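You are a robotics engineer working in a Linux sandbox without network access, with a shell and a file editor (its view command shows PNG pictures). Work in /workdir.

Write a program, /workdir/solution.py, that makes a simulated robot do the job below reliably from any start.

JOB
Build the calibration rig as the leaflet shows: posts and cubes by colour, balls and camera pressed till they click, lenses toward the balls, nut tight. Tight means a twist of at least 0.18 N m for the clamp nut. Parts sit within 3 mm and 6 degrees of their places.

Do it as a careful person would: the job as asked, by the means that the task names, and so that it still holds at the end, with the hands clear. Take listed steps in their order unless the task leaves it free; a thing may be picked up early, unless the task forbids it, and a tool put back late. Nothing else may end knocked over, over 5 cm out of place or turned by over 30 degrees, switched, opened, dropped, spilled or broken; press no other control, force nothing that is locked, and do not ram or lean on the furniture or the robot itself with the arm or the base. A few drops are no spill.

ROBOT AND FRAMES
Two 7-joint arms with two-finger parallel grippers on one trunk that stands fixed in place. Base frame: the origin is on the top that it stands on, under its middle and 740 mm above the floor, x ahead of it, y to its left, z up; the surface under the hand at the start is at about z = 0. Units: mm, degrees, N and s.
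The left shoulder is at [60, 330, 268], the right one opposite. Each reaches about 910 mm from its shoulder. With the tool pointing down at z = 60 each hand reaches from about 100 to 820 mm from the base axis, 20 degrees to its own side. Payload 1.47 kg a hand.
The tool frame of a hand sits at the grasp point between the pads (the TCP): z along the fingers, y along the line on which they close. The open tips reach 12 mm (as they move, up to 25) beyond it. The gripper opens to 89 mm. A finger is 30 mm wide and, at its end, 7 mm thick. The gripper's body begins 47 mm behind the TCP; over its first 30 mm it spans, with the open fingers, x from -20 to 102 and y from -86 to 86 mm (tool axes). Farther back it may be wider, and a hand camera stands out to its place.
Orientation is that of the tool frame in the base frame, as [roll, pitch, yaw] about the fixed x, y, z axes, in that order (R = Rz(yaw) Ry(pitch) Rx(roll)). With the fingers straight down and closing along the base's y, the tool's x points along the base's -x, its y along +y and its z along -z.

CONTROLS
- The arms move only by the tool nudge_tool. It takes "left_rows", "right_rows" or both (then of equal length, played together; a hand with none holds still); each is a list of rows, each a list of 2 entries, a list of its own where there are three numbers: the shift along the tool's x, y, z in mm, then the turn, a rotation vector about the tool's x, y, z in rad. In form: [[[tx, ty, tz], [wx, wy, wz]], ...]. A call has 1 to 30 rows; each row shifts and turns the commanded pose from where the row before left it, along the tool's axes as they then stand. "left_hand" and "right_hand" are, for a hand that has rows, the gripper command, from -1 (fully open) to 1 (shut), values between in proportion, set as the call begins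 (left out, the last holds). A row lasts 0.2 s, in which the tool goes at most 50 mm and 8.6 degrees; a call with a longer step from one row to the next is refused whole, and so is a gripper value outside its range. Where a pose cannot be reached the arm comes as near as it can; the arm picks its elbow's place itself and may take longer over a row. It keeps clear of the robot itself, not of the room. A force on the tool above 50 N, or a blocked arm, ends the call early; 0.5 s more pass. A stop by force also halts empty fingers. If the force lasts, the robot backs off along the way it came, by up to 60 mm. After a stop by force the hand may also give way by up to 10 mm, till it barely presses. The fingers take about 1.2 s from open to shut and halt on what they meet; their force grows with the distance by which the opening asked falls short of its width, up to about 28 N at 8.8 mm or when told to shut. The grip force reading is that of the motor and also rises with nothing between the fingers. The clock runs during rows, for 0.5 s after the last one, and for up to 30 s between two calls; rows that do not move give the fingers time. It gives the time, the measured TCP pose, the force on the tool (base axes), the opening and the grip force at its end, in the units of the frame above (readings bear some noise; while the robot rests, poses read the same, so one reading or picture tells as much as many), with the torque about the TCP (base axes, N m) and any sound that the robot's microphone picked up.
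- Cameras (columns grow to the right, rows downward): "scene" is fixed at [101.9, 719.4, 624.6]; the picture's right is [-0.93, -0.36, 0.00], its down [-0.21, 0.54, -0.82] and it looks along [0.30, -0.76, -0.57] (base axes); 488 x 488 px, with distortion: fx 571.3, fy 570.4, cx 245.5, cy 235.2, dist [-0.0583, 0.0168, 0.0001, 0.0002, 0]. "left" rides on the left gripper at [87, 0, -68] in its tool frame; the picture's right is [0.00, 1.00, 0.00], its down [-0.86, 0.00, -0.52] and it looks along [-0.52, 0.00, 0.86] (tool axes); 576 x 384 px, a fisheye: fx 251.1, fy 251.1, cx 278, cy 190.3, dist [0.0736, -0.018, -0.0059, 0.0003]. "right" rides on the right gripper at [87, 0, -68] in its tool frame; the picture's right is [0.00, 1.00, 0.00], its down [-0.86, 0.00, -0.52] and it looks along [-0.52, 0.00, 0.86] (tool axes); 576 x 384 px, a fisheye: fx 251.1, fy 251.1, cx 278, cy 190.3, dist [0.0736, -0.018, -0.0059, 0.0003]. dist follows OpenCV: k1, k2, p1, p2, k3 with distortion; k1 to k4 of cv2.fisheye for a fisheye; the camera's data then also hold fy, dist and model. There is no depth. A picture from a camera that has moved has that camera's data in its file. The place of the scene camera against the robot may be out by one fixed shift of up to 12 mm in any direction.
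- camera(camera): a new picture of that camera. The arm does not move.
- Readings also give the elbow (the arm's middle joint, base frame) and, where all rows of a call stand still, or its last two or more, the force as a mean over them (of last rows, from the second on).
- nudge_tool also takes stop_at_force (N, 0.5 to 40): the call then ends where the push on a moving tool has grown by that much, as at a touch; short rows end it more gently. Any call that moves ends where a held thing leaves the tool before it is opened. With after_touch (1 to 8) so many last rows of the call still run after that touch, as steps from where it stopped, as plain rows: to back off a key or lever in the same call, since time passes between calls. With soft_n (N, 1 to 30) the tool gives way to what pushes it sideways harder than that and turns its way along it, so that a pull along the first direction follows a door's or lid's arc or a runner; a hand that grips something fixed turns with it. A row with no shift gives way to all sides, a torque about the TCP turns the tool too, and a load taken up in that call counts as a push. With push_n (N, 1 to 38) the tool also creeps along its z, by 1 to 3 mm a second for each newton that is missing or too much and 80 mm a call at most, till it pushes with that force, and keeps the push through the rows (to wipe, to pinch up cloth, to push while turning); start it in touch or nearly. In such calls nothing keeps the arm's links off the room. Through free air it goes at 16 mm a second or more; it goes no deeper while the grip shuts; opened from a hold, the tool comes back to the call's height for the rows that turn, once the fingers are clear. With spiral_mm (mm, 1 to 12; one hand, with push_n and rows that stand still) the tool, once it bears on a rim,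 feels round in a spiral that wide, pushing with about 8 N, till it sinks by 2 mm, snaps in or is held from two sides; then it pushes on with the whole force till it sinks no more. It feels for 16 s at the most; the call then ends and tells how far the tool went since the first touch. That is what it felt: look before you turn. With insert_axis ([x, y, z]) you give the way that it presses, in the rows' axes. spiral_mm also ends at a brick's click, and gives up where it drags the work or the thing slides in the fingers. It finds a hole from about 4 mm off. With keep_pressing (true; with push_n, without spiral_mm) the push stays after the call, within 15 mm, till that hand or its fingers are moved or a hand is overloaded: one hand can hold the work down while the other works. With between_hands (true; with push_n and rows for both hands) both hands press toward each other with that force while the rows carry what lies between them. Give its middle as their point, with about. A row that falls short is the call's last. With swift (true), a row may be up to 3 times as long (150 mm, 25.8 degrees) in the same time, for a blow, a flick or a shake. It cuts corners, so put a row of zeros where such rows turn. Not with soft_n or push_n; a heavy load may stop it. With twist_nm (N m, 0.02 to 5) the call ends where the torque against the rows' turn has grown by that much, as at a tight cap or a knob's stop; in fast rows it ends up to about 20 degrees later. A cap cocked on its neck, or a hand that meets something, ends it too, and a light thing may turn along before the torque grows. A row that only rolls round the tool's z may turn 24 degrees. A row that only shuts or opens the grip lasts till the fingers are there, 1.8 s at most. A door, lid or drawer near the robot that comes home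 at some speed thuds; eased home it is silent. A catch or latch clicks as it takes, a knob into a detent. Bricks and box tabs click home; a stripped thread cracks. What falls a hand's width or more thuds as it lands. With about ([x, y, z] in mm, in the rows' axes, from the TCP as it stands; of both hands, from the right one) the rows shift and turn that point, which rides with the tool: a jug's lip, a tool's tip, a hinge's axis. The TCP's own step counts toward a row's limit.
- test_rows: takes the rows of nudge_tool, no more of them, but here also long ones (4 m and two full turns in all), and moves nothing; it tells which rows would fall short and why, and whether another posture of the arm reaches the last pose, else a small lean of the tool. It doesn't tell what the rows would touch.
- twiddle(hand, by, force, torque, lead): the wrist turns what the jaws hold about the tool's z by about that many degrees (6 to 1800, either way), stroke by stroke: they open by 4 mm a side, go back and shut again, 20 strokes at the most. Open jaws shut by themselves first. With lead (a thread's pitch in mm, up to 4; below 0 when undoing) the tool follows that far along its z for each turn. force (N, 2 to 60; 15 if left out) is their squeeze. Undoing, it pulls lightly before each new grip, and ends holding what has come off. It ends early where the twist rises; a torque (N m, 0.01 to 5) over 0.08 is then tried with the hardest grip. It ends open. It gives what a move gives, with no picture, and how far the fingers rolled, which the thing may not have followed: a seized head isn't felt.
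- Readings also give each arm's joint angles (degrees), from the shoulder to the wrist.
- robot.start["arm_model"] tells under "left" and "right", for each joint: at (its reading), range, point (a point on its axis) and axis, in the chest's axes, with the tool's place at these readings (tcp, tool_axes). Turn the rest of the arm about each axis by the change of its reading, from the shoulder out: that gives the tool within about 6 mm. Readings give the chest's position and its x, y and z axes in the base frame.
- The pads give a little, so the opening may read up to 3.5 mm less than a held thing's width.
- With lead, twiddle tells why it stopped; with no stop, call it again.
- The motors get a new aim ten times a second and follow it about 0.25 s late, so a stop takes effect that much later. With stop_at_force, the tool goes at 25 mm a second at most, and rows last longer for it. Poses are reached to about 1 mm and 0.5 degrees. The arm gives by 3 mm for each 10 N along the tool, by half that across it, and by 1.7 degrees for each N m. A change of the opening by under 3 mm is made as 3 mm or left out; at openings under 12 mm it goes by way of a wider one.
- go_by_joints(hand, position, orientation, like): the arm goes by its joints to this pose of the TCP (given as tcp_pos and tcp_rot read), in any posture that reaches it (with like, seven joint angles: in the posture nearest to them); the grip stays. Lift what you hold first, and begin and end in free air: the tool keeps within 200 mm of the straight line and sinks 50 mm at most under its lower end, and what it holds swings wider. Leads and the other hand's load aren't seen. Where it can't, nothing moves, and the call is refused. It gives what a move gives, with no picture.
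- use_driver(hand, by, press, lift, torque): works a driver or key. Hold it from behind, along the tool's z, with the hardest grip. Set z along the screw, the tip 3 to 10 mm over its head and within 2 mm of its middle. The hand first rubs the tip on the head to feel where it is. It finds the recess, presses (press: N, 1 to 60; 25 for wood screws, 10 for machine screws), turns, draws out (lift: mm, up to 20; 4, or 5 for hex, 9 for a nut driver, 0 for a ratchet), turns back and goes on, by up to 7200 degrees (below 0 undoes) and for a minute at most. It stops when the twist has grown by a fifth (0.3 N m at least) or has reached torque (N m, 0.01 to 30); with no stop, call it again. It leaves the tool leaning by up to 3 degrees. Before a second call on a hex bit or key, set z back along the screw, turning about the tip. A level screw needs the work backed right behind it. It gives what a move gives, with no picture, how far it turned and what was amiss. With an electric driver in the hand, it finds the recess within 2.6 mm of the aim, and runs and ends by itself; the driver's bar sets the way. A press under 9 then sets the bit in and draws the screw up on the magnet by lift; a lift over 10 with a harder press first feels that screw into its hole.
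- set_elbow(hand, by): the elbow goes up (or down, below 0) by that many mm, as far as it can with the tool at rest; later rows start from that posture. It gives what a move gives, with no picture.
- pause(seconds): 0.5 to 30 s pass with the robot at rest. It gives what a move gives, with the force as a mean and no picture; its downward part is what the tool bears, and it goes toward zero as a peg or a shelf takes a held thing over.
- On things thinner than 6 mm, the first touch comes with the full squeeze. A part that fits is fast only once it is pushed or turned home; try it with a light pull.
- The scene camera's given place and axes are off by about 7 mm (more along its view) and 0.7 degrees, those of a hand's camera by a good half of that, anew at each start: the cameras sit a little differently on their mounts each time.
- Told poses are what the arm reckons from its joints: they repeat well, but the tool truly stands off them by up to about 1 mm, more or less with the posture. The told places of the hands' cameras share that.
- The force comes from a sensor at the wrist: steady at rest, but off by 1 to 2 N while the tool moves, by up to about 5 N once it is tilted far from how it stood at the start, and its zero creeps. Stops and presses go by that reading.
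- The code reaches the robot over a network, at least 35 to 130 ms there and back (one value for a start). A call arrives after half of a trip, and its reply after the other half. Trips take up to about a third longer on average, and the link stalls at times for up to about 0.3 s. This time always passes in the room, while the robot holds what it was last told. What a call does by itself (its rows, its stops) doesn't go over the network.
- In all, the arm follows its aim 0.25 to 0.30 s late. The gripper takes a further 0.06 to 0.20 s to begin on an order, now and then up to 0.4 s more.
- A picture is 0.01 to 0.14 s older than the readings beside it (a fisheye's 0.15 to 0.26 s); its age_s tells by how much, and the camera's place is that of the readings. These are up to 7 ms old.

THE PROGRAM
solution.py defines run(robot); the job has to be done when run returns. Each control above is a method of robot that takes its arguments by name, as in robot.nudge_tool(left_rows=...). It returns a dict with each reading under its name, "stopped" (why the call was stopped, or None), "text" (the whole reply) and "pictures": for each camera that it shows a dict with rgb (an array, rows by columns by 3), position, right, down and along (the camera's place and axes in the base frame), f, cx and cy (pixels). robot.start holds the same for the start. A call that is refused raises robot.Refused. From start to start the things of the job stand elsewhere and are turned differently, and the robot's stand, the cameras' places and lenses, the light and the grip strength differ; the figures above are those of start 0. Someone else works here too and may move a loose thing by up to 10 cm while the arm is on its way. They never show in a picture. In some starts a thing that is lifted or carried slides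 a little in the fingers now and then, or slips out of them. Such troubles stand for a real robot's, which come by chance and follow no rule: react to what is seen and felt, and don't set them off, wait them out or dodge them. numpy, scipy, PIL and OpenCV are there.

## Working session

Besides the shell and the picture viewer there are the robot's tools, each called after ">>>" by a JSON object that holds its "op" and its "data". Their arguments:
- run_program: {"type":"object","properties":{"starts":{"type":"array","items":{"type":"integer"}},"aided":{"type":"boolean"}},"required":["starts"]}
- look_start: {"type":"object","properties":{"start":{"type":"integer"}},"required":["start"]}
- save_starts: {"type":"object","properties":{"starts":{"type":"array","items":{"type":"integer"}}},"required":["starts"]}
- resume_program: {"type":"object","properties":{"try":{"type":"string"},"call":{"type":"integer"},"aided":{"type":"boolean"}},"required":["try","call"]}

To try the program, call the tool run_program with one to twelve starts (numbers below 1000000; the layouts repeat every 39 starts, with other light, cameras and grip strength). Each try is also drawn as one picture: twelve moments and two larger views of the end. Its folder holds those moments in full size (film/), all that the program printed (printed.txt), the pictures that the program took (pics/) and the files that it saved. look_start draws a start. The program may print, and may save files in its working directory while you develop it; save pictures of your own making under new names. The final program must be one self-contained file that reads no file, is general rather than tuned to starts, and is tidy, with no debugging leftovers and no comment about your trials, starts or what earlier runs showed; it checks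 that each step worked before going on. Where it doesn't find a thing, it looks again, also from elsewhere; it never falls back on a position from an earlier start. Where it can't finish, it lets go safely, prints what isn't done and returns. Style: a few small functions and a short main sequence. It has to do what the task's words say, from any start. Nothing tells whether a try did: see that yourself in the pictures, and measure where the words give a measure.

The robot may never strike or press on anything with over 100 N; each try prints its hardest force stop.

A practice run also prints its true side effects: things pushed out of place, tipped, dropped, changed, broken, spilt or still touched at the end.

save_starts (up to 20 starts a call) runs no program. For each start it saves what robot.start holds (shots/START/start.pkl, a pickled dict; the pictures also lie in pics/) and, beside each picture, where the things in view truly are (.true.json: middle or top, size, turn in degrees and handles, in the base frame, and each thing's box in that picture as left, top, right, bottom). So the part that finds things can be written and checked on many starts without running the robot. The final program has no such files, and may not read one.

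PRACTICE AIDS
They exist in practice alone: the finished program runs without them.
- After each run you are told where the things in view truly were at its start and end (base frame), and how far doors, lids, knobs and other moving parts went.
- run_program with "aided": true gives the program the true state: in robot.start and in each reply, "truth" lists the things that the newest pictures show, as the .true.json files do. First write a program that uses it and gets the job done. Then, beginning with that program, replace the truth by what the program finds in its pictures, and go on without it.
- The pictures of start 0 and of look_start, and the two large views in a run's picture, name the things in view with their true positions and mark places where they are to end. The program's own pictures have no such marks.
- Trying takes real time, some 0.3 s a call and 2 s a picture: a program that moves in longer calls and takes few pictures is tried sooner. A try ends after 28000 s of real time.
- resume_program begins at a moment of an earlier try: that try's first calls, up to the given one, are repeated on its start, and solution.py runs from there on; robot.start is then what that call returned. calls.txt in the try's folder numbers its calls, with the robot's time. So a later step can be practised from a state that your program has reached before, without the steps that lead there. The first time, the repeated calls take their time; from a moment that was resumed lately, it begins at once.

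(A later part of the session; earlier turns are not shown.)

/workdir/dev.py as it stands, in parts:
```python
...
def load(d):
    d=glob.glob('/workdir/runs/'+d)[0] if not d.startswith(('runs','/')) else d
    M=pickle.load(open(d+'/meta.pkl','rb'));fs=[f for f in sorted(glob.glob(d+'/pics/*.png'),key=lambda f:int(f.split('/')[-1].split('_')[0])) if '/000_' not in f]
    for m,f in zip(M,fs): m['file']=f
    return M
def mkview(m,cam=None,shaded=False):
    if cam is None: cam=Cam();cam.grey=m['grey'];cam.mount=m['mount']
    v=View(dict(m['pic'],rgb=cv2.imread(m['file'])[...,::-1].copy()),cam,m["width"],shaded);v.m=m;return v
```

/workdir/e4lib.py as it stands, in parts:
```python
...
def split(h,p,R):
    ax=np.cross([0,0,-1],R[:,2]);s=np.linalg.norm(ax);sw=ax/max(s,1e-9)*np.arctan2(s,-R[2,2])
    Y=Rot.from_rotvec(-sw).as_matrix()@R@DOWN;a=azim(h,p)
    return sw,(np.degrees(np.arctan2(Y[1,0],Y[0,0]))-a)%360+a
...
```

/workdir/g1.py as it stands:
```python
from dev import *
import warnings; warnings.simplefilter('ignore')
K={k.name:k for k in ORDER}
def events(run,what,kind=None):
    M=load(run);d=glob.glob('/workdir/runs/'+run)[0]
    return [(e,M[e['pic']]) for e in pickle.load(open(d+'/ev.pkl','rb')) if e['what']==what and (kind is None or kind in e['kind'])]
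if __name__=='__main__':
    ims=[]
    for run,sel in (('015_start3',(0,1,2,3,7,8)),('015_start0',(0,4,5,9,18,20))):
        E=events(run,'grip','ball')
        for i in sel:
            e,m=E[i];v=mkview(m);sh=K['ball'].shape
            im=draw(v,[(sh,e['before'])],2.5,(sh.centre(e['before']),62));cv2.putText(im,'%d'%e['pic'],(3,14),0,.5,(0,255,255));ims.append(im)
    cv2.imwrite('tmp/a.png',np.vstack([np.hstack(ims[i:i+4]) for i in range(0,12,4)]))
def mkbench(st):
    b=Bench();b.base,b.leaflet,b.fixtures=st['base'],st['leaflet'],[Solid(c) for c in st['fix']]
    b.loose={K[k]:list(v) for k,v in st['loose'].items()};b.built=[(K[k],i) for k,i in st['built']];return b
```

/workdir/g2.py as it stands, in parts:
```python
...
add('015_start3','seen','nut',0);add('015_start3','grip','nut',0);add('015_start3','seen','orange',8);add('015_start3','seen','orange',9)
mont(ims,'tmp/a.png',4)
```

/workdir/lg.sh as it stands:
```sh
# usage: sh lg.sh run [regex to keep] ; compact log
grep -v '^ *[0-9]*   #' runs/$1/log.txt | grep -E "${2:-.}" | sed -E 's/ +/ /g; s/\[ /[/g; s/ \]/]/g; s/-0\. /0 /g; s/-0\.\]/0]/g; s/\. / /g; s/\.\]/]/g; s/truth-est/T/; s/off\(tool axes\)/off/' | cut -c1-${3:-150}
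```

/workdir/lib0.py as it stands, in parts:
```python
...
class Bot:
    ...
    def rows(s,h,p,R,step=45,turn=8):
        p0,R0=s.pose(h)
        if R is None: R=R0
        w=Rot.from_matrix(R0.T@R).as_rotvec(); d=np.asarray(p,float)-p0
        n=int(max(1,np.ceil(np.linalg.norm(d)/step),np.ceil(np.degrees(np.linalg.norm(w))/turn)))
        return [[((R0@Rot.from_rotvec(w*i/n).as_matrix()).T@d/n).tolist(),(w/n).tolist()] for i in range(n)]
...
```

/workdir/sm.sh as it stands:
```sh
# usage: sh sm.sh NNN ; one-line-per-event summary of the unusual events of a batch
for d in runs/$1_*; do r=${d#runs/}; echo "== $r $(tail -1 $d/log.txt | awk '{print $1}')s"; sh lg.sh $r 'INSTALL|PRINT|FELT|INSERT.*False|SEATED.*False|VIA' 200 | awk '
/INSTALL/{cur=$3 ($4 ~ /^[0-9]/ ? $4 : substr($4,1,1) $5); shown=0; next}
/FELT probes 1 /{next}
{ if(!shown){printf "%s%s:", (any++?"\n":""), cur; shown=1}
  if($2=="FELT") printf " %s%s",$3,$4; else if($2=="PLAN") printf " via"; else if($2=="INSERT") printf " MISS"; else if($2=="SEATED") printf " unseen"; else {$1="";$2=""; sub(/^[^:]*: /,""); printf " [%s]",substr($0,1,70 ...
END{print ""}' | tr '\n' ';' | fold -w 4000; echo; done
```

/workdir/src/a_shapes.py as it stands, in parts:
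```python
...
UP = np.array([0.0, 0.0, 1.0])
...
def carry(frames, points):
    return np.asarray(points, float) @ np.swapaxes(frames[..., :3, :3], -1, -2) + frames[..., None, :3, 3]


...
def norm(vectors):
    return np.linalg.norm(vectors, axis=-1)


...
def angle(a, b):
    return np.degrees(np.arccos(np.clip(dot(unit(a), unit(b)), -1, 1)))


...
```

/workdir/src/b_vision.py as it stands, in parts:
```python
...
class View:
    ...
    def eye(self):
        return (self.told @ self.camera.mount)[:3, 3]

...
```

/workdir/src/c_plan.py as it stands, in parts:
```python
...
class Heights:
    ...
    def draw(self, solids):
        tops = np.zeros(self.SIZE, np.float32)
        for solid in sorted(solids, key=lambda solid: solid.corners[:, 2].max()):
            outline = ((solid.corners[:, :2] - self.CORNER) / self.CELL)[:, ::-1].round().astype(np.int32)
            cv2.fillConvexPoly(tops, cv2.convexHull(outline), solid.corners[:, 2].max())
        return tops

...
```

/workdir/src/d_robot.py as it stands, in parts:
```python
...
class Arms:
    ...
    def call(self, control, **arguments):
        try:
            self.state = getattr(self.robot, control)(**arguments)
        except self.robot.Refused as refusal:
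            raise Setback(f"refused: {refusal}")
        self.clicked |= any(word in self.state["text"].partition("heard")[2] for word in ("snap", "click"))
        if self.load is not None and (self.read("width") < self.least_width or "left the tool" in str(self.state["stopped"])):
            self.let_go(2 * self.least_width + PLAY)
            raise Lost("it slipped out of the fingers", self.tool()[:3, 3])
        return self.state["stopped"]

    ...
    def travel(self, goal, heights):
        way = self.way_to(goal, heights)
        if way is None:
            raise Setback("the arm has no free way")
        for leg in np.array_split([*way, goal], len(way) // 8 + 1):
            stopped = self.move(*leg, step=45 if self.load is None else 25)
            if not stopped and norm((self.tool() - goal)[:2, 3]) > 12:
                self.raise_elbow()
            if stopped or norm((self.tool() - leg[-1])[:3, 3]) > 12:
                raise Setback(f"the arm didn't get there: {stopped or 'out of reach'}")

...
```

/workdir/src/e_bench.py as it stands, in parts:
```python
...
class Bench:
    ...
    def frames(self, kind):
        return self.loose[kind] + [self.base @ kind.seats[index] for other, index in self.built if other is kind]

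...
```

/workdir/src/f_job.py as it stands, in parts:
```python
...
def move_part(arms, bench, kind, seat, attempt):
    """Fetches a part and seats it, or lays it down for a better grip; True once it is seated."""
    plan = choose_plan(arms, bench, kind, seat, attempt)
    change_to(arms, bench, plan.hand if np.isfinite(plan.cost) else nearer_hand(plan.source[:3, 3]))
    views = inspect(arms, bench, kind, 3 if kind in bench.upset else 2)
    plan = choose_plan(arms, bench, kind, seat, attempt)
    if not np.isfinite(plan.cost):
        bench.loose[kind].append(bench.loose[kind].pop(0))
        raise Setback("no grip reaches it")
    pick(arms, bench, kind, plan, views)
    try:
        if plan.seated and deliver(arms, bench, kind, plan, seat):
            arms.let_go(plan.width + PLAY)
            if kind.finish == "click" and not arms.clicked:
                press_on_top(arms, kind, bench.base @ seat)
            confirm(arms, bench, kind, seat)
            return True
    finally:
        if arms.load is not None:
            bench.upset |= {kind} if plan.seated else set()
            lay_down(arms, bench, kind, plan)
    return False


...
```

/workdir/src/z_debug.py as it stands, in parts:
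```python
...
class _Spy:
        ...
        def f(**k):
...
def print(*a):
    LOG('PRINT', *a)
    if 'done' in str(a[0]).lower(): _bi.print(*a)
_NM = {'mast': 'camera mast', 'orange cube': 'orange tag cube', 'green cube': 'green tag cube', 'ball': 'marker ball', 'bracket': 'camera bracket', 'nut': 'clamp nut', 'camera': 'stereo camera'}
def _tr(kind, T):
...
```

>>> {"op": "run_program", "data": {"starts": [17,22,29,35,1,2,5,6], "aided": true}}

```text
start 17: the program did not end by itself; ended at 492 s after 270 calls; force stops 0; side effects: none; picture: runs/020_start17/film.png
truly, at the start (base frame, mm): rig base middle [398.0, -66.0, 17.0], turned -68.0 degrees; red post middle [590.0, -318.0, 29.0], turned -45.0 degrees; yellow post middle [516.0, -245.0, 39.0], turned -45.0 degrees; blue post middle [593.0, -242.0, 49.0], turned -45.0 degrees; red post middle [553.0, -281.0, 29.0], turned -45.0 degrees; blue post middle [629.0, -279.0, 49.0], turned -45.0 degrees; yellow post middle [556.0, -205.0, 39.0], turned -45.0 degrees; green tag cube middle [168.0, -151.0, 17.0], turned 26.0 degrees; orange tag cube middle [41.0, -121.0, 17.0], turned -65.0 degrees; camera mast middle [276.0, 92.0, 66.0], turned -45.0 degrees; camera bracket middle [123.0, 35.0, 9.0], turned -124.0 degrees; marker ball middle [270.0, -341.0, 11.0], turned -153.0 degrees; marker ball middle [468.0, -366.0, 19.0], turned -45.0 degrees; marker ball middle [393.0, -492.0, 11.0], turned 78.0 degrees; marker ball middle [471.0, -290.0, 19.0], turned -45.0 degrees; marker ball middle [508.0, -327.0, 19.0], turned -45.0 degrees
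truly, at the end (base frame, mm): rig base middle [398.0, -66.0, 17.0], turned -68.0 degrees; red post middle [590.0, -318.0, 29.0], turned -45.0 degrees; yellow post middle [516.0, -245.0, 39.0], turned -45.0 degrees; blue post middle [532.0, -158.0, 46.0], turned -86.0 degrees; red post middle [553.0, -281.0, 29.0], turned -45.0 degrees; blue post middle [629.0, -279.0, 49.0], turned -45.0 degrees; yellow post middle [556.0, -205.0, 39.0], turned -45.0 degrees; green tag cube middle [312.0, -4.0, 29.0], turned 113.0 degrees; orange tag cube middle [416.0, 38.0, 29.0], turned -158.0 degrees; camera mast middle [276.0, 92.0, 66.0], turned -45.0 degrees; camera bracket middle [123.0, 35.0, 9.0], turned -124.0 degrees; marker ball middle [270.0, -341.0, 11.0], turned -153.0 degrees; marker ball middle [468.0, -366.0, 19.0], turned -45.0 degrees; marker ball middle [393.0, -492.0, 11.0], turned 78.0 degrees; marker ball middle [471.0, -290.0, 19.0], turned -45.0 degrees; marker ball middle [508.0, -327.0, 19.0], turned -45.0 degrees

start 22: the simulator could not run this start; take another

start 29: the program ran to its end; ended at 3132 s after 1483 calls; force stops 0; side effects: none; picture: runs/020_start29/film.png
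truly, at the start (base frame, mm): rig base middle [346.0, 103.0, 17.0], turned 23.0 degrees; red post middle [392.0, -192.0, 29.0], turned -90.0 degrees; yellow post middle [392.0, -88.0, 39.0], turned -90.0 degrees; blue post middle [448.0, -140.0, 49.0], turned -90.0 degrees; red post middle [392.0, -140.0, 29.0], turned -90.0 degrees; blue post middle [448.0, -192.0, 49.0], turned -90.0 degrees; yellow post middle [448.0, -88.0, 39.0], turned -90.0 degrees; green tag cube middle [167.0, 307.0, 17.0], turned -170.0 degrees; orange tag cube middle [284.0, 303.0, 17.0], turned 164.0 degrees; camera mast middle [460.0, 320.0, 66.0], turned -90.0 degrees; camera bracket middle [512.0, 434.0, 9.0], turned 136.0 degrees; marker ball middle [239.0, -85.0, 12.0], turned -136.0 degrees; marker ball middle [92.0, 7.0, 11.0], turned 74.0 degrees; marker ball middle [222.0, -287.0, 11.0], turned -148.0 degrees; marker ball middle [328.0, -88.0, 19.0], turned -90.0 degrees; marker ball middle [328.0, -140.0, 19.0], turned -90.0 degrees
truly, at the end (base frame, mm): rig base middle [346.0, 103.0, 17.0], turned 23.0 degrees; red post middle [434.0, 184.0, 38.0], turned -42.0 degrees; yellow post middle [301.0, 146.0, 48.0], turned -77.0 degrees; blue post middle [505.0, -327.0, 6.0], turned 0.0 degrees; red post middle [346.0, 39.0, 38.0], turned 8.0 degrees; blue post middle [448.0, -192.0, 49.0], turned -90.0 degrees; orange tag cube middle [242.0, 118.0, 29.0], turned 113.0 degrees; camera mast middle [340.0, -328.0, 10.0], turned -90.0 degrees; camera bracket middle [512.0, 434.0, 9.0], turned 136.0 degrees; marker ball middle [434.0, 184.0, 73.0], turned -171.0 degrees; marker ball middle [301.0, 146.0, 93.0], turned 96.0 degrees; marker ball middle [410.0, 67.0, 93.0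], turned -123.0 degrees; marker ball middle [346.0, 39.0, 73.0], turned 112.0 degrees; clamp nut middle [351.0, 335.0, 9.0], turned 69.0 degrees; stereo camera middle [622.0, 404.0, 15.0], turned 50.0 degrees; leaflet middle [646.0, 66.0, 133.0], turned -84.0 degrees
Not done (test): mast, blue post, ball, bracket, nut, camera

start 35: the program ran to its end; ended at 3479 s after 1603 calls; force stops 0; side effects: none; picture: runs/020_start35/film.png
truly, at the start (base frame, mm): rig base middle [237.0, -62.0, 17.0], turned -1.0 degrees; red post middle [342.0, -392.0, 29.0], turned -90.0 degrees; yellow post middle [342.0, -288.0, 39.0], turned -90.0 degrees; blue post middle [398.0, -340.0, 49.0], turned -90.0 degrees; red post middle [342.0, -340.0, 29.0], turned -90.0 degrees; blue post middle [398.0, -392.0, 49.0], turned -90.0 degrees; yellow post middle [398.0, -288.0, 39.0], turned -90.0 degrees; green tag cube middle [276.0, 145.0, 17.0], turned -114.0 degrees; orange tag cube middle [79.0, 204.0, 17.0], turned -167.0 degrees; camera mast middle [410.0, 120.0, 66.0], turned -90.0 degrees; camera bracket middle [487.0, 244.0, 9.0], turned 10.0 degrees; marker ball middle [144.0, -192.0, 11.0], turned -80.0 degrees; marker ball middle [222.0, -340.0, 19.0], turned -90.0 degrees; marker ball middle [216.0, -456.0, 11.0], turned 79.0 degrees; marker ball middle [278.0, -288.0, 19.0], turned -90.0 degrees; marker ball middle [278.0, -340.0, 19.0], turned -90.0 degrees
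truly, at the end (base frame, mm): rig base middle [237.0, -62.0, 17.0], turned -1.0 degrees; red post middle [350.0, -23.0, 38.0], turned -20.0 degrees; yellow post middle [326.0, -194.0, 6.0], turned 1.0 degrees; blue post middle [283.0, -4.0, 58.0], turned -122.0 degrees; red post middle [211.0, -120.0, 38.0], turned -18.0 degrees; blue post middle [379.0, -121.0, 16.0], turned -41.0 degrees; yellow post middle [437.0, 271.0, 6.0], turned 178.0 degrees; green tag cube middle [146.0, -118.0, 29.0], turned 89.0 degrees; orange tag cube middle [147.0, -5.0, 29.0], turned -90.0 degrees; camera mast middle [415.0, 353.0, 10.0], turned -180.0 degrees; camera bracket middle [487.0, 244.0, 9.0], turned 10.0 degrees; marker ball middle [211.0, -120.0, 73.0], turned 57.0 degrees; marker ball middle [222.0, -340.0, 19.0], turned -90.0 degrees; marker ball middle [283.0, -4.0, 113.0], turned -151.0 degrees; marker ball middle [278.0, -288.0, 19.0], turned -90.0 degrees; marker ball middle [278.0, -340.0, 19.0], turned -90.0 degrees
Not done (test): mast, blue post, yellow post, ball, bracket, nut, camera

start 1: the program ran to its end; ended at 4075 s after 1913 calls; force stops 0; side effects: none; picture: runs/020_start1/film.png
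truly, at the start (base frame, mm): rig base middle [408.0, 76.0, 17.0], turned -84.0 degrees; red post middle [392.0, -242.0, 29.0], turned -90.0 degrees; yellow post middle [392.0, -138.0, 39.0], turned -90.0 degrees; blue post middle [448.0, -190.0, 49.0], turned -90.0 degrees; red post middle [392.0, -190.0, 29.0], turned -90.0 degrees; blue post middle [448.0, -242.0, 49.0], turned -90.0 degrees; yellow post middle [448.0, -138.0, 39.0], turned -90.0 degrees; green tag cube middle [303.0, 277.0, 17.0], turned 25.0 degrees; orange tag cube middle [188.0, 262.0, 17.0], turned 9.0 degrees; camera mast middle [460.0, 270.0, 66.0], turned -90.0 degrees; camera bracket middle [210.0, 152.0, 9.0], turned 70.0 degrees; marker ball middle [272.0, -138.0, 19.0], turned -90.0 degrees; marker ball middle [172.0, -162.0, 11.0], turned 59.0 degrees; marker ball middle [169.0, -230.0, 11.0], turned -95.0 degrees; marker ball middle [443.0, -98.0, 11.0], turned -86.0 degrees; marker ball middle [363.0, -175.0, 11.0], turned -46.0 degrees
truly, at the end (base frame, mm): rig base middle [408.0, 76.0, 17.0], turned -84.0 degrees; red post middle [348.0, 96.0, 38.0], turned 141.0 degrees; yellow post middle [463.0, 107.0, 48.0], turned -28.0 degrees; blue post middle [380.0, -40.0, 58.0], turned -5.0 degrees; red post middle [459.0, -33.0, 38.0], turned -78.0 degrees; blue post middle [470.0, 37.0, 58.0], turned 94.0 degrees; yellow post middle [297.0, 45.0, 6.0], turned 40.0 degrees; green tag cube middle [344.0, 160.0, 29.0], turned 5.0 degrees; orange tag cube middle [455.0, 171.0, 29.0], turned -174.0 degrees; camera mast middle [180.0, -5.0, 10.0], turned 45.0 degrees; camera bracket middle [210.0, 152.0, 9.0], turned 70.0 degrees; marker ball middle [380.0, -40.0, 113.0], turned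 165.0 degrees; marker ball middle [470.0, 37.0, 113.0], turned -62.0 degrees; marker ball middle [348.0, 96.0, 73.0], turned -84.0 degrees; marker ball middle [463.0, 107.0, 93.0], turned 6.0 degrees; marker ball middle [363.0, -175.0, 11.0], turned -46.0 degrees
Not done (test): mast, yellow post, ball, bracket, nut, camera

start 2: the simulator could not run this start; take another

start 5: the program ran to its end; ended at 4432 s after 2152 calls; force stops 0; side effects: none; picture: runs/020_start5/film.png
truly, at the start (base frame, mm): rig base middle [262.0, 9.0, 17.0], turned 173.0 degrees; red post middle [392.0, -242.0, 29.0], turned -90.0 degrees; yellow post middle [392.0, -138.0, 39.0], turned -90.0 degrees; blue post middle [448.0, -190.0, 49.0], turned -90.0 degrees; red post middle [392.0, -190.0, 29.0], turned -90.0 degrees; blue post middle [448.0, -242.0, 49.0], turned -90.0 degrees; yellow post middle [448.0, -138.0, 39.0], turned -90.0 degrees; green tag cube middle [285.0, 222.0, 17.0], turned -43.0 degrees; orange tag cube middle [239.0, 315.0, 17.0], turned 95.0 degrees; camera mast middle [460.0, 270.0, 66.0], turned -90.0 degrees; camera bracket middle [519.0, 470.0, 9.0], turned -10.0 degrees; marker ball middle [185.0, -134.0, 11.0], turned 93.0 degrees; marker ball middle [168.0, -210.0, 11.0], turned 93.0 degrees; marker ball middle [252.0, -342.0, 11.0], turned -123.0 degrees; marker ball middle [328.0, -138.0, 19.0], turned -90.0 degrees; marker ball middle [328.0, -190.0, 19.0], turned -90.0 degrees
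truly, at the end (base frame, mm): rig base middle [262.0, 9.0, 17.0], turned 173.0 degrees; red post middle [294.0, 64.0, 38.0], turned 30.0 degrees; yellow post middle [327.0, 208.0, 6.0], turned -136.0 degrees; blue post middle [155.0, 62.0, 58.0], turned 53.0 degrees; red post middle [146.0, -17.0, 38.0], turned -39.0 degrees; blue post middle [211.0, -43.0, 58.0], turned 86.0 degrees; yellow post middle [448.0, -138.0, 39.0], turned -90.0 degrees; green tag cube middle [359.0, 55.0, 29.0], turned 83.0 degrees; orange tag cube middle [345.0, -57.0, 29.0], turned -7.0 degrees; camera mast middle [370.0, -4.0, 75.0], turned 173.0 degrees; camera bracket middle [349.0, -1.0, 122.0], turned 173.0 degrees; marker ball middle [146.0, -17.0, 73.0], turned -127.0 degrees; marker ball middle [168.0, -210.0, 11.0], turned 93.0 degrees; marker ball middle [211.0, -43.0, 113.0], turned 18.0 degrees; marker ball middle [294.0, 64.0, 73.0], turned -68.0 degrees; marker ball middle [155.0, 62.0, 113.0], turned -163.0 degrees
Not done (test): yellow post, ball, nut, camera

start 6: the simulator could not run this start; take another
```

```bash
cd /workdir; sh sm.sh 020 | sed 's/it slipped out of the fingers/drop/g; s/no grip reaches it/nogrip/g; s/it isn.t where it was seen/gone/g; s/the arm has no free way/noway/g; s/the arm didn.t get there: //g; s/the fingers didn.t close on it squarely/notsquare/g;s/something is in the fingers. way/blocked/g'
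```

```text
== 020_start1 3922s
mast0: [drop] via via via via;mast0: via via via;orangec0: [drop] via via;bluep0: [drop] [gone] via [notsquare];bluep1: [drop] [gone] [gone] [gone] [nogrip];yellowp0: [drop] [gone] spirals1;yellowp1: [drop] [gone] [drop] via via;redp1: spirals2 MISS spirals1;bluep1: [gone] spirals1;yellowp1: via [gone] via [notsquare];ball1: via [drop] via probes20;ball2: [drop] via;ball4: [drop] probes4;ball5: [gone] [mast, yellow post, ball, bracket, nut, camera];
== 020_start17 433s
mast0: [noway] [noway] [noway] [noway] [noway];mast0: [noway] [noway] [noway];orangec0: [drop];greenc0: [drop];bluep0: [drop];
== 020_start2 963s
orangec0: [drop] [gone] via;greenc0: [drop] [gone] [nogrip] [nogrip] [nogrip];greenc0: [gone] [nogrip] [nogrip];bluep0: [drop];
== 020_start22 938s
mast0: [drop];orangec0: spirals1;bluep0: [drop] [gone] spirals1;bluep1: [drop] [gone];
== 020_start29 3100s
mast0: [drop] via [drop] via [gone];mast0: [gone] [gone] [gone];orangec0: [drop];bluep0: [drop] via via via via;bluep1: via via [drop] via [gone] via;yellowp0: spirals1;yellowp1: spirals1;bluep0: via via via;bluep1: via via via;ball0: [notsquare] [drop] [nogrip];ball2: via [drop];ball3: [drop] [mast, blue post, ball, bracket, nut, camera];
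== 020_start35 3375s
mast0: [drop] [gone] via [gone] [gone];mast0: [gone] [gone] [gone];greenc0: [drop];bluep0: [drop] [gone] spirals1;bluep1: [drop] [gone] [gone] [gone] [gone];yellowp0: [drop] [gone] via [blocked] via [notsquare];yellowp1: [notsquare] [notsquare] [notsquare] [notsquare] [notsquare];redp0: spirals1;bluep1: via [drop] via [notsquare] [gone];yellowp0: [notsquare] via [gone];yellowp1: via via via [drop];ball1: via [drop] via [gone] [blocked];ball4: [mast, blue post, yellow post, ball, bracket, nut, camera];
== 020_start5 4240s
mast0: spirals1;orangec0: [drop] via spirals1;greenc0: [drop];bluep0: [drop] [gone] spirals1;bluep1: spirals1;yellowp0: via via via via;yellowp1: via [drop] [gone] via via via;redp0: [drop];redp1: spirals1;yellowp0: via [drop] via via;yellowp1: via via via;ball0: [drop] via [drop] via;ball4: via [drop] [gone] probes20;ball5: [drop] via;bracket0: [drop] via via via [gone];bracket0: via spirals1;nut0: [drop] [gone] [gone] [gone] [gone];nut0: [nogrip] [nogrip] via [notsquare] [yellow post, ball, nut, camera];
== 020_start6 943s
mast0: [drop] via [gone] [gone] [gone];mast0: [gone] [gone] [gone];orangec0: [drop] spirals1 MISS;
```

```bash
cd /workdir; for s in 17 2 22 6; do ls runs/020_start$s | tr '\n' ' '; tail -c 600 runs/020_start$s/printed.txt 2>/dev/null; tail -2 runs/020_start$s/log.txt | cut -c1-160; done; free -m; cat /sys/fs/cgroup/memory.max /sys/fs/cgroup/memory.peak /sys/fs/cgroup/memory.events 2>/dev/null; df -h /workdir | tail -1
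```

```text
calls.txt ev.pkl film film.png log.txt meta.pkl pics printed.txt solution.py  432   #270 PIC 42 look_at<look_for<install
 433 FIND blue post 7422 ['[ 402 -199   44] 0.88', '[475 -74  48] 0.84', '[ 531 -156   46] 0.75', '[ 619 -279   42] 0.44', '[ 390 -185   34] 0.42']
ev.pkl log.txt meta.pkl pics printed.txt solution.py  962   #471 PIC 81 look_at<look_for<install
 963 FIND blue post 7427 ['[ 432 -243   55] 0.86', '[ 439 -154   61] 0.71', '[ 439 -149   48] 0.30', '[ 461 -237   15] 0.26', '[ 428 -134   54] 0.13']
ev.pkl log.txt meta.pkl pics printed.txt solution.py  937   #399 PIC 68 look_at<look_for<install
 938 FIND blue post 6850 ['[325 -92  49] 0.64', '[331 -49  53] 0.63', '[ 355 -253   17] 0.58', '[ 345 -270   47] 0.56', '[ 365 -184   46] 0.40']
ev.pkl log.txt meta.pkl pics printed.txt solution.py  943 SEEN orange cube [280.5 299.6   0.2] [-1.5  0.  -0. ] 0.69 truth-est [-0.5  0.4 -0.3] yaw 0.0 tilt 90
 943 PLAN orange cube left seated cost 1.5 w 34.6 tilts 10 10 hold [-0.   0.  15.4]
               total        used        free      shared  buff/cache   available
Mem:            3984         298        3762          13          96        3686
Swap:              0           0           0
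/dev/vda        252G  2.9G   79G   4% /
```

```bash
cd /workdir; for s in 1 29 35 6; do echo == $s; sh lg.sh 020_start$s 'SEEN|PLAN|PRINT|FIND [a-z ]+[0-9]{3}' 150 | grep mast | head -9; done
```

```text
== 1
 120 FIND mast 38999 ['[461 269 62] 0.43', '[478 269 65] 0.18', '[467 288 66] 0.16', '[357 -557 66] 0.11']
 168 SEEN mast [460.7 269.5 3.5] [89.1 0 0] 0.39 T [-0.7 0.5 -0.5] yaw -90.0 tilt 0
 168 PLAN mast left seated cost 0.0 w 20.4 tilts 0 0 hold [0 0 5]
 185 PRINT mast: it slipped out of the fingers
 205 FIND mast 6174 ['[492 312 19] 0.26', '[507 331 23] 0.18', '[478 295 22] 0.14']
 225 SEEN mast [450.9 269.3 31.6] [-108.6 75.4 -153.6] 0.33 T [2.1 4.4 2.8] yaw -43.0 tilt 103
 226 PLAN mast left VIA [143.9 -15 9.7] [180 -76 0] cost 10.3 w 20.4 tilts 7 24 hold [8 0 18]
 267 SEEN mast [141.5 -14 9.8] [-107.8 90 -107.9] 0.46 T [-0.5 0 0.2] yaw -90.0 tilt 90
 268 PLAN mast left VIA [146.8 -58.2 9.7] [45 76 0] cost 7.5 w 20.4 tilts 0 14 hold [8 0 18]
== 29
 105 FIND mast 39239 ['[460 320 64] 0.36', '[733 -409 65] 0.20', '[763 -436 65] 0.16']
 172 SEEN mast [460.3 319.9 2.3] [-0.7 0 0] 0.40 T [-0.3 0.1 0.7] yaw -90.0 tilt 0
 172 PLAN mast left seated cost 0.0 w 20.4 tilts 0 0 hold [0 0 5]
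 191 PRINT mast: it slipped out of the fingers
 208 FIND mast 7340 ['[298 241 9] 0.35', '[303 225 26] 0.28', '[574 368 23] 0.15']
 240 SEEN mast [356.2 212.9 9.8] [154.3 90 0] 0.42 T [-1 3.9 0.2] yaw -26.0 tilt 90
 242 PLAN mast right VIA [490 -268.9 9.7] [-90 76 0] cost 9.2 w 20.4 tilts 0 14 hold [-45 0 18]
 287 SEEN mast [494.2 -264.9 3.9] [-71.8 84.7 20.6] 0.28 T [-0.9 -2.9 1.4] yaw 90.0 tilt 90
 287 PLAN mast right seated cost 6.9 w 20.4 tilts 45 40 hold [-8 0 18]
== 35
 111 FIND mast 35977 ['[410 120 63] 0.33', '[275 -393 63] 0.07', '[721 -636 66] 0.21', '[210 -706 64] 0.10']
 176 SEEN mast [411.6 119.6 2.9] [3.3 0 0] 0.33 T [-1.6 0.4 0.1] yaw -90.0 tilt 0
 176 PLAN mast right seated cost 0.1 w 20.4 tilts 0 0 hold [0 0 5]
 197 PRINT mast: it slipped out of the fingers
 226 FIND mast 7401 ['[243 88 8] 0.30', '[244 -47 10] 0.17', '[262 92 9] 0.15', '[249 64 36] 0.15']
 248 PRINT mast: it isn't where it was seen
 262 FIND mast 7582 ['[308 83 10] 0.34', '[337 81 22] 0.20', '[113 -93 16] 0.21', '[455 45 26] 0.16']
 281 SEEN mast [371.1 76.3 10.3] [-92.6 90 93.6] 0.42 T [2.1 0.7 -0.3] yaw -96.0 tilt 90
 283 PLAN mast left VIA [310 268.9 9.7] [90 76 0] cost 8.4 w 20.4 tilts 0 14 hold [0 0 16]
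== 6
 113 FIND mast 40106 ['[460 220 63] 0.50', '[36 -625 65] 0.13']
 171 SEEN mast [460.1 219.5 5.1] [-1.1 0 0] 0.38 T [-0.1 0.5 -2.1] yaw -90.0 tilt 0
 171 PLAN mast left seated cost 0.0 w 20.4 tilts 0 0 hold [0 0 5]
 188 PRINT mast: it slipped out of the fingers
 205 FIND mast 7720 ['[440 137 10] 0.42', '[423 138 8] 0.37', '[468 136 10] 0.29', '[539 88 18] 0.17']
 226 SEEN mast [378 142.3 10.5] [-88.8 90 -85.4] 0.44 T [0.3 -0.1 -0.5] yaw -93.0 tilt 90
 228 PLAN mast left VIA [445 1.1 9.7] [90 -76 0] cost 7.2 w 20.4 tilts 0 14 hold [0 0 16]
 268 PRINT mast: it isn't where it was seen
 295 FIND mast 6588 ['[443 -46 8] 0.18', '[395 99 23] 0.18', '[563 107 17] 0.14', '[452 -62 19] 0.12', '[440 162 29] 0.15']
```

```bash
cd /workdir; dmesg 2>/dev/null | grep -i -E "killed process" | tail -4 | cut -c1-150; cat > k1.py <<'E'
from g1 import *
NM = {'mast': 'camera mast', 'orange cube': 'orange tag cube', 'green cube': 'green tag cube', 'ball': 'marker ball', 'bracket': 'camera bracket', 'nut': 'clamp nut', 'camera': 'stereo camera'}
def bb(k,T): c=carry(T,k.shape.corners);return (c.min(0)+c.max(0))/2
def things(ms,kind):
    o={}
    for m in ms:
        for t in m['truth'] or []:
            if t['name']==NM.get(kind,kind):
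                o={k:v for k,v in o.items() if norm(np.subtract(k,t['centre']))>4};o[tuple(t['centre'])]=t
    return list(o.values())
def cases(what,kind,runs='02*'):
    for d in sorted(glob.glob('runs/'+runs)):
        try: E=pickle.load(open(d+'/ev.pkl','rb'));M=load(d)
        except Exception: continue
        st=None
        for e in E:
            st=e.get('state',st)
            if e['what']!=what or kind not in e['kind'] or 'file' not in M[e['pic']]: continue
            k=K[e['kind']];e['st']=st
            if what=='measure':
                ms=M[e['pic']-e['n']+1:e['pic']+1];T=sorted(things(ms,e['kind']),key=lambda t:norm(t['centre']-e['centre']))
                t=T[0] if T and norm(T[0]['centre']-e['centre'])<45 else None
            else:
                ms=M[e['first']:e['pic']+1];b=mkbench(st)
                T=[t for t in things(ms,e['kind']) if all(norm(bb(k,f)-t['centre'])>9 for f in b.frames(k))];t=T[0] if T else None
            yield d[5:].replace('start','')+':%d'%e['pic'],k,e,ms,t
def err(k,f,t):
    if t is None: return 'no truth' + (' GHOST' if f is not None else '')
    s='%s t%d '%(np.int_(t['centre']).tolist(),t['tilt'])
    if f is None: return s+'NONE'
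    d=norm(bb(k,f)-t['centre']);a=angle(f[:3,2],UP)
    return s+'d%.0f t%.0f'%(d,a)+(' BAD' if d>4 or abs(a-t['tilt'])>12 else '')
if __name__=='__main__':
    for what in ('look_for','measure'):
        print(what,'; '.join(n[4:]+' '+k.name[0]+err(k,e['frame'],t).replace(', ',',') for n,k,e,ms,t in cases(what,sys.argv[1]) if what=='look_for' or e['upset'] and (t is None or t['tilt'] or 'BAD' in err(k,e['frame'],t))))
E
python k1.py post
```

```text
look_for 1:82 b[475,-48,58] t0 d109 t160 BAD; 1:88 b[475,-48,58] t0 d20 t156 BAD; 1:105 b[423,-104,17] t75 d107 t157 BAD; 1:111 b[423,-104,17] t75 d143 t155 BAD; 1:117 b[423,-104,17] t75 d64 t154 BAD; 1:123 b[423,-104,17] t75 d162 t135 BAD; 1:132 y[441,-14,48] t0 d127 t153 BAD; 1:138 y[441,-14,48] t0 d24 t157 BAD; 1:151 y[448,-139,39] t0 d201 t122 BAD; 1:157 y[448,-139,39] t0 d6 t162 BAD; 1:164 y[379,32,18] t90 d1 t89; 1:194 b[423,-104,17] t75 d22 t138 BAD; 1:210 y[297,45,6] t90 d79 t153 BAD; 17:42 b[532,-158,46] t0 d137 t154 BAD; 2:81 b[440,-155,62] t0 d90 t138 BAD; 22:43 b[395,-364,62] t0 d53 t141 BAD; 22:49 b[395,-364,62] t0 d10 t158 BAD; 22:62 b[356,-256,18] t75 d120 t156 BAD; 22:68 b[356,-256,18] t75 d170 t136 BAD; 29:86 b[530,-93,6] t90 d3 t91; 29:113 b[507,-317,6] t90 d2 t89; 29:123 b[552,-331,6] t90 d1 t89; 35:88 b[389,-297,62] t0 d105 t142 BAD; 35:94 b[389,-297,62] t0 d23 t157 BAD; 35:107 b[371,-221,46] t0 d131 t154 BAD; 35:113 b[371,-221,46] t0 d252 t158 BAD; 35:119 b[371,-221,46] t0 d144 t135 BAD; 35:125 b[371,-221,46] t0 d249 t159 BAD; 35:134 y[356,-256,17] t71 d51 t138 BAD; 35:140 y[356,-256,17] t71 d5 t108 BAD; 35:192 b[326,-185,6] t90 d4 t91; 35:199 b[379,-121,16] t76 d154 t138 BAD; 5:54 b[448,-242,49] t0 d52 t138 BAD; 5:60 b[448,-242,49] t0 d14 t1 BAD; 5:101 y[355,179,6] t90 d168 t151 BAD; 5:107 y[355,179,6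] t90 d1 t91; 5:125 r[166,-39,38] t0 d3 t170 BAD; 5:144 y[344,203,6] t90 d2 t91
measure 1:85 bno truth; 1:91 b[475,-48,58] t0 d8 t158 BAD; 1:108 bno truth; 1:120 bno truth; 1:126 b[470,37,58] t0 d9 t165 BAD; 1:135 yno truth; 1:141 y[441,-14,48] t0 d4 t0 BAD; 1:154 yno truth; 1:167 y[379,32,18] t90 d1 t90; 1:171 y[264,16,6] t90 d2 t88; 1:197 b[423,-104,17] t75 d2 t75; 1:203 y[270,14,6] t90 d1 t90; 1:207 yno truth; 1:213 yno truth GHOST; 22:65 bno truth; 29:89 b[530,-93,6] t90 d2 t91; 29:93 b[505,-331,6] t90 d3 t90; 29:97 b[505,-329,6] t90 d6 t90 BAD; 29:101 b[505,-326,6] t90 d6 t90 BAD; 29:105 b[504,-326,6] t90 d7 t93 BAD; 29:109 b[504,-332,6] t90 d2 t90; 29:116 b[507,-317,6] t90 d1 t90; 29:120 bno truth; 29:126 b[552,-331,6] t90 d1 t90; 29:150 b[505,-326,6] t90 d1 t90; 29:154 b[505,-334,6] t90 d7 t93 BAD; 29:158 b[505,-325,6] t90 d1 t90; 29:162 b[505,-333,6] t90 d1 t90; 29:166 b[505,-328,6] t90 d0 t90; 29:170 b[505,-328,6] t90 d1 t90; 35:97 b[389,-297,62] t0 d4 t0 BAD; 35:103 b[398,-392,49] t0 d12 t0 BAD; 35:110 bno truth; 35:116 b[282,-4,58] t0 d2 t165 BAD; 35:122 bno truth; 35:128 b[282,-4,58] t0 d6 t0 BAD; 35:137 y[337,-291,39] t11 d7 t165 BAD; 35:143 y[356,-256,17] t71 d5 t113 BAD; 35:147 y[356,-256,17] t71 d2 t71; 35:151 y[313,319,26] t90 d6 t90 BAD; 35:155 y[314,319,26] t90 d2 t91; 35:159 y[314,319,26] t90 d2 t90; 35:163 y[314,318,26] t90 d1 t90; 35:167 y[312,319,26] t90 d1 t90; 35:171 y[309,319,26] t90 d7 t90 BAD; 35:195 b[326,-185,6] t90 d6 t91 BAD; 35:202 b[282,-4,58] t0 d24 t136 BAD; 35:209 y[309,319,26] t90 d2 t91; 35:213 y[309,319,26] t90 d5 t92 BAD; 35:217 yno truth; 35:220 y[337,-291,39] t11 d5 t169 BAD; 35:224 y[319,-215,6] t90 d3 t90; 35:228 y[325,-212,6] t90 d6 t89 BAD; 5:81 yno truth GHOST; 5:85 y[341,220,6] t90 d1 t91; 5:89 y[401,147,6] t90 d3 t93; 5:93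 y[352,182,6] t90 d4 t91; 5:97 y[357,182,6] t90 d2 t90; 5:104 yno truth; 5:110 y[355,179,6] t90 d1 t90; 5:114 y[296,301,6] t90 d1 t89; 5:118 y[368,166,6] t90 d2 t91; 5:140 y[353,180,6] t90 d2 t91; 5:147 y[344,203,6] t90 d2 t90; 5:151 y[357,181,6] t90 d3 t91; 5:155 y[356,181,6] t90 d3 t90; 5:159 y[353,180,6] t90 d2 t91; 5:163 y[347,186,6] t90 d7 t90 BAD
```

```bash
cd /workdir; cat > k2.py <<'E'
from k1 import *
want=sys.argv[1].split(',');rows={}
for n,k,e,ms,t in cases('measure',''):
    if n[4:] in want or n in want:
        c=t['centre'] if t else e['centre'];r=[]
        for m in (ms+ms)[:3]:
            v=mkview(m);R=(k.shape.radius+8)*251/norm(v.eye()-c);im=cv2.resize(draw(v,[(k.shape,e['frame'])] if len(sys.argv)>2 and e['frame'] is not None else [],100/R,(c,R)),(200,200));r.append(im)
        cv2.putText(r[0],n[4:]+' '+err(k,e['frame'],t).split('] ')[-1],(2,12),0,.4,(0,255,255));rows[n]=np.hstack(r)
R=list(rows.values());R+=[R[0]*0]*(len(R)%2)
cv2.imwrite('tmp/a.png',np.vstack([np.hstack(R[i:i+2]) for i in range(0,len(R),2)]))
E
python k1.py mast; python k1.py cube; python k1.py ball | cut -c1-1500; python k1.py nut; python k1.py bracket
```

```text
look_for 1:21 m[494,313,22] t103 d7 t106 BAD; 22:21 m[359,68,63] t0 d1 t1; 29:21 m[300,241,10] t90 d3 t86; 29:32 m[490,-328,10] t90 d3 t89; 29:48 m[340,-328,10] t90 d18 t106 BAD; 29:54 m[340,-328,10] t90 d196 t105 BAD; 29:60 m[340,-328,10] t90 d30 t104 BAD; 35:21 m[244,89,10] t90 d2 t91; 35:27 m[311,83,10] t90 d2 t92; 35:37 m[310,329,10] t90 d212 t101 BAD; 35:50 m[310,329,10] t90 d330 t100 BAD; 35:56 m[310,329,10] t90 d348 t91 BAD; 35:62 m[310,329,10] t90 d128 t104 BAD; 6:21 m[441,139,10] t90 d1 t90; 6:31 m[445,-61,10] t90 d15 t89 BAD; 6:37 m[445,-61,10] t90 d169 t102 BAD; 6:50 m[445,-61,10] t90 d284 t4 BAD; 6:56 m[445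,-61,10] t90 d150 t74 BAD; 6:62 m[445,-61,10] t90 d17 t106 BAD
measure 1:24 m[494,313,22] t103 d6 t103 BAD; 1:28 m[204,-14,10] t90 d1 t90; 1:32 m[190,-12,10] t90 d7 t90 BAD; 1:36 m[200,-21,10] t90 d12 t90 BAD; 1:40 m[180,-25,10] t90 d18 t90 BAD; 1:44 m[223,-18,10] t90 d16 t90 BAD; 1:48 m[196,-4,10] t90 d13 t90 BAD; 29:24 m[300,241,10] t90 d4 t90 BAD; 29:28 m[491,-330,10] t90 d3 t85; 29:35 m[490,-328,10] t90 d1 t90; 29:39 m[340,-328,10] t90 NONE; 29:51 m[340,-328,10] t90 NONE; 29:57 mno truth; 29:63 m[340,-328,10] t90 NONE; 35:24 m[244,89,10] t90 NONE; 35:30 m[311,83,10] t90 d2 t90; 35:34 m[310,329,10] t90 NONE; 35:40 mno truth; 35:53 mno truth; 35:59 mno truth; 35:65 mno truth; 6:24 m[441,139,10] t90 d1 t90; 6:28 m[445,-61,10] t90 NONE; 6:34 m[445,-61,10] t90 NONE; 6:40 mno truth; 6:53 mno truth; 6:59 mno truth; 6:65 m[445,-61,10] t90 NONE
look_for 1:55 o[234,271,17] t180 d1 t179; 17:18 o[93,-107,17] t0 d2 t91 BAD; 17:30 g[179,-145,17] t0 d1 t88 BAD; 2:26 o[337,288,23] t32 d27 t174 BAD; 2:32 o[337,288,23] t32 d6 t171 BAD; 2:48 g[502,108,22] t90 d7 t90 BAD; 2:54 g[502,108,22] t90 d10 t87 BAD; 2:69 g[502,108,22] t90 d10 t93 BAD; 29:69 o[241,119,29] t0 d5 t169 BAD; 35:76 g[283,136,17] t0 d1 t86 BAD; 5:26 o[355,-94,25] t24 d5 t81 BAD; 5:42 g[361,138,17] t0 d0 t90 BAD; 6:71 o[143,165,17] t90 d3 t4 BAD
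measure 1:58 o[234,271,17] t180 d1 t180; 1:62 o[265,76,17] t90 d0 t90; 1:66 o[266,75,17] t90 d0 t90; 2:29 o[337,288,23] t32 NONE; 2:35 o[337,288,23] t32 d6 t172 BAD; 2:39 o[166,158,17] t90 d1 t90; 2:51 g[502,108,22] t90 NONE; 2:57 g[502,108,22] t90 d1 t90; 2:60 g[502,108,22] t90 d3 t91; 2:63 g[502,108,22] t90 d2 t90; 2:66 g[502,108,22] t90 NONE; 2:72 g[502,108,22] t90 d6 t90 BAD; 2:75 g[502,108,22] t90 d2 t90; 5:29 o[355,-94,25] t24 d5 t78 BAD; 6:74 o[143,165,17] t90 d1 t0 BAD; 6:79 o[280,300,17] t90 d1 t0 BAD
look_for 1:225 b[365,-267,11] t76 d3 t69; 1:244 b[268,-94,11] t76 d211 t78 BAD; 1:261 b[268,-95,11] t76 d88 t15 BAD; 1:273 b[268,-95,11] t76 d2 t77; 29:180 b[363,-97,11] t76 d2 t66; 29:202 b[204,-394,11] t76 d5 t83 BAD; 29:215 b[423,-30,11] t76 d2 t75; 35:240 b[199,-209,14] t124 d1 t134; 35:250 b[347,-224,16] t0 d1 t5; 5:170 bno truth GHOST; 5:181 b[162,-126,11] t77 d3 t69; 5:204 b[178,-327,11] t76 d119 t34 BAD; 5:210 b[178,-327,11] t76 d7 t69 BAD; 5:223 b[315,-107,12] t98 d3 t94
measure 1:228 b[365,-267,11] t76 d2 t76; 1:232 b[504,-332,11] t76 d3 t75; 1:247 b[480,-107,11] t77 d2 t77; 1:251 b[261,20,11] t77 d1 t76; 1:257 b[172,-162,11] t77 d2 t77; 1:264 b[181,-77,11] t76 d2 t76; 1:270 bno truth; 1:276 b[268,-95,11] t76 d2 t77; 29:183 b[363,-97,11] t76 d2 t76; 29:186 b[92,7,11] t77 d3 t76; 29:192 bno truth GHOST; 29:198 b[222,-287,11] t77 d2 t76; 29:205 b[204,-394,11] t76 d3 t74; 29:218 b[423,-30,11] t76 d1 t75; 35:243 b[199,-209,14] t124 d1 t124; 35:263 b[216,-456,11] t77 d1 t78; 5:173 b[328,-190,19] t0 d41 t76 BAD; 5:177 bno truth GHOST; 5:184 b[162,-126,11] t77 d1 t77; 5:188 b[346,-327,11] t77 d1 t77; 5:200 b[252,-342,11] t77 d2 t75; 5:207 b[168,-210,11] t77 d1 t77; 5:213 b[178,-327,11] t76 d2 t76; 5:226 b[315,-107,12] t98 d2 t99; 5:230 b[491,-325,11] t76 d1 t76
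look_for 5:280 nno truth GHOST; 5:286 nno truth GHOST; 5:292 nno truth GHOST; 5:298 nno truth GHOST; 5:311 nno truth GHOST
measure 5:283 nno truth; 5:289 nno truth; 5:295 nno truth; 5:301 nno truth; 5:314 nno truth GHOST; 5:317 nno truth GHOST; 5:320 nno truth GHOST
look_for 5:239 b[455,333,9] t174 d2 t176; 5:264 b[475,-382,9] t174 d1 t178
measure 5:242 b[455,333,9] t174 d2 t175; 5:246 b[476,-332,9] t174 d1 t175; 5:250 b[475,-352,9] t0 d6 t176 BAD; 5:254 bno truth; 5:267 b[475,-382,9] t174 d1 t174; 5:271 b[475,-350,9] t0 d4 t0 BAD
```

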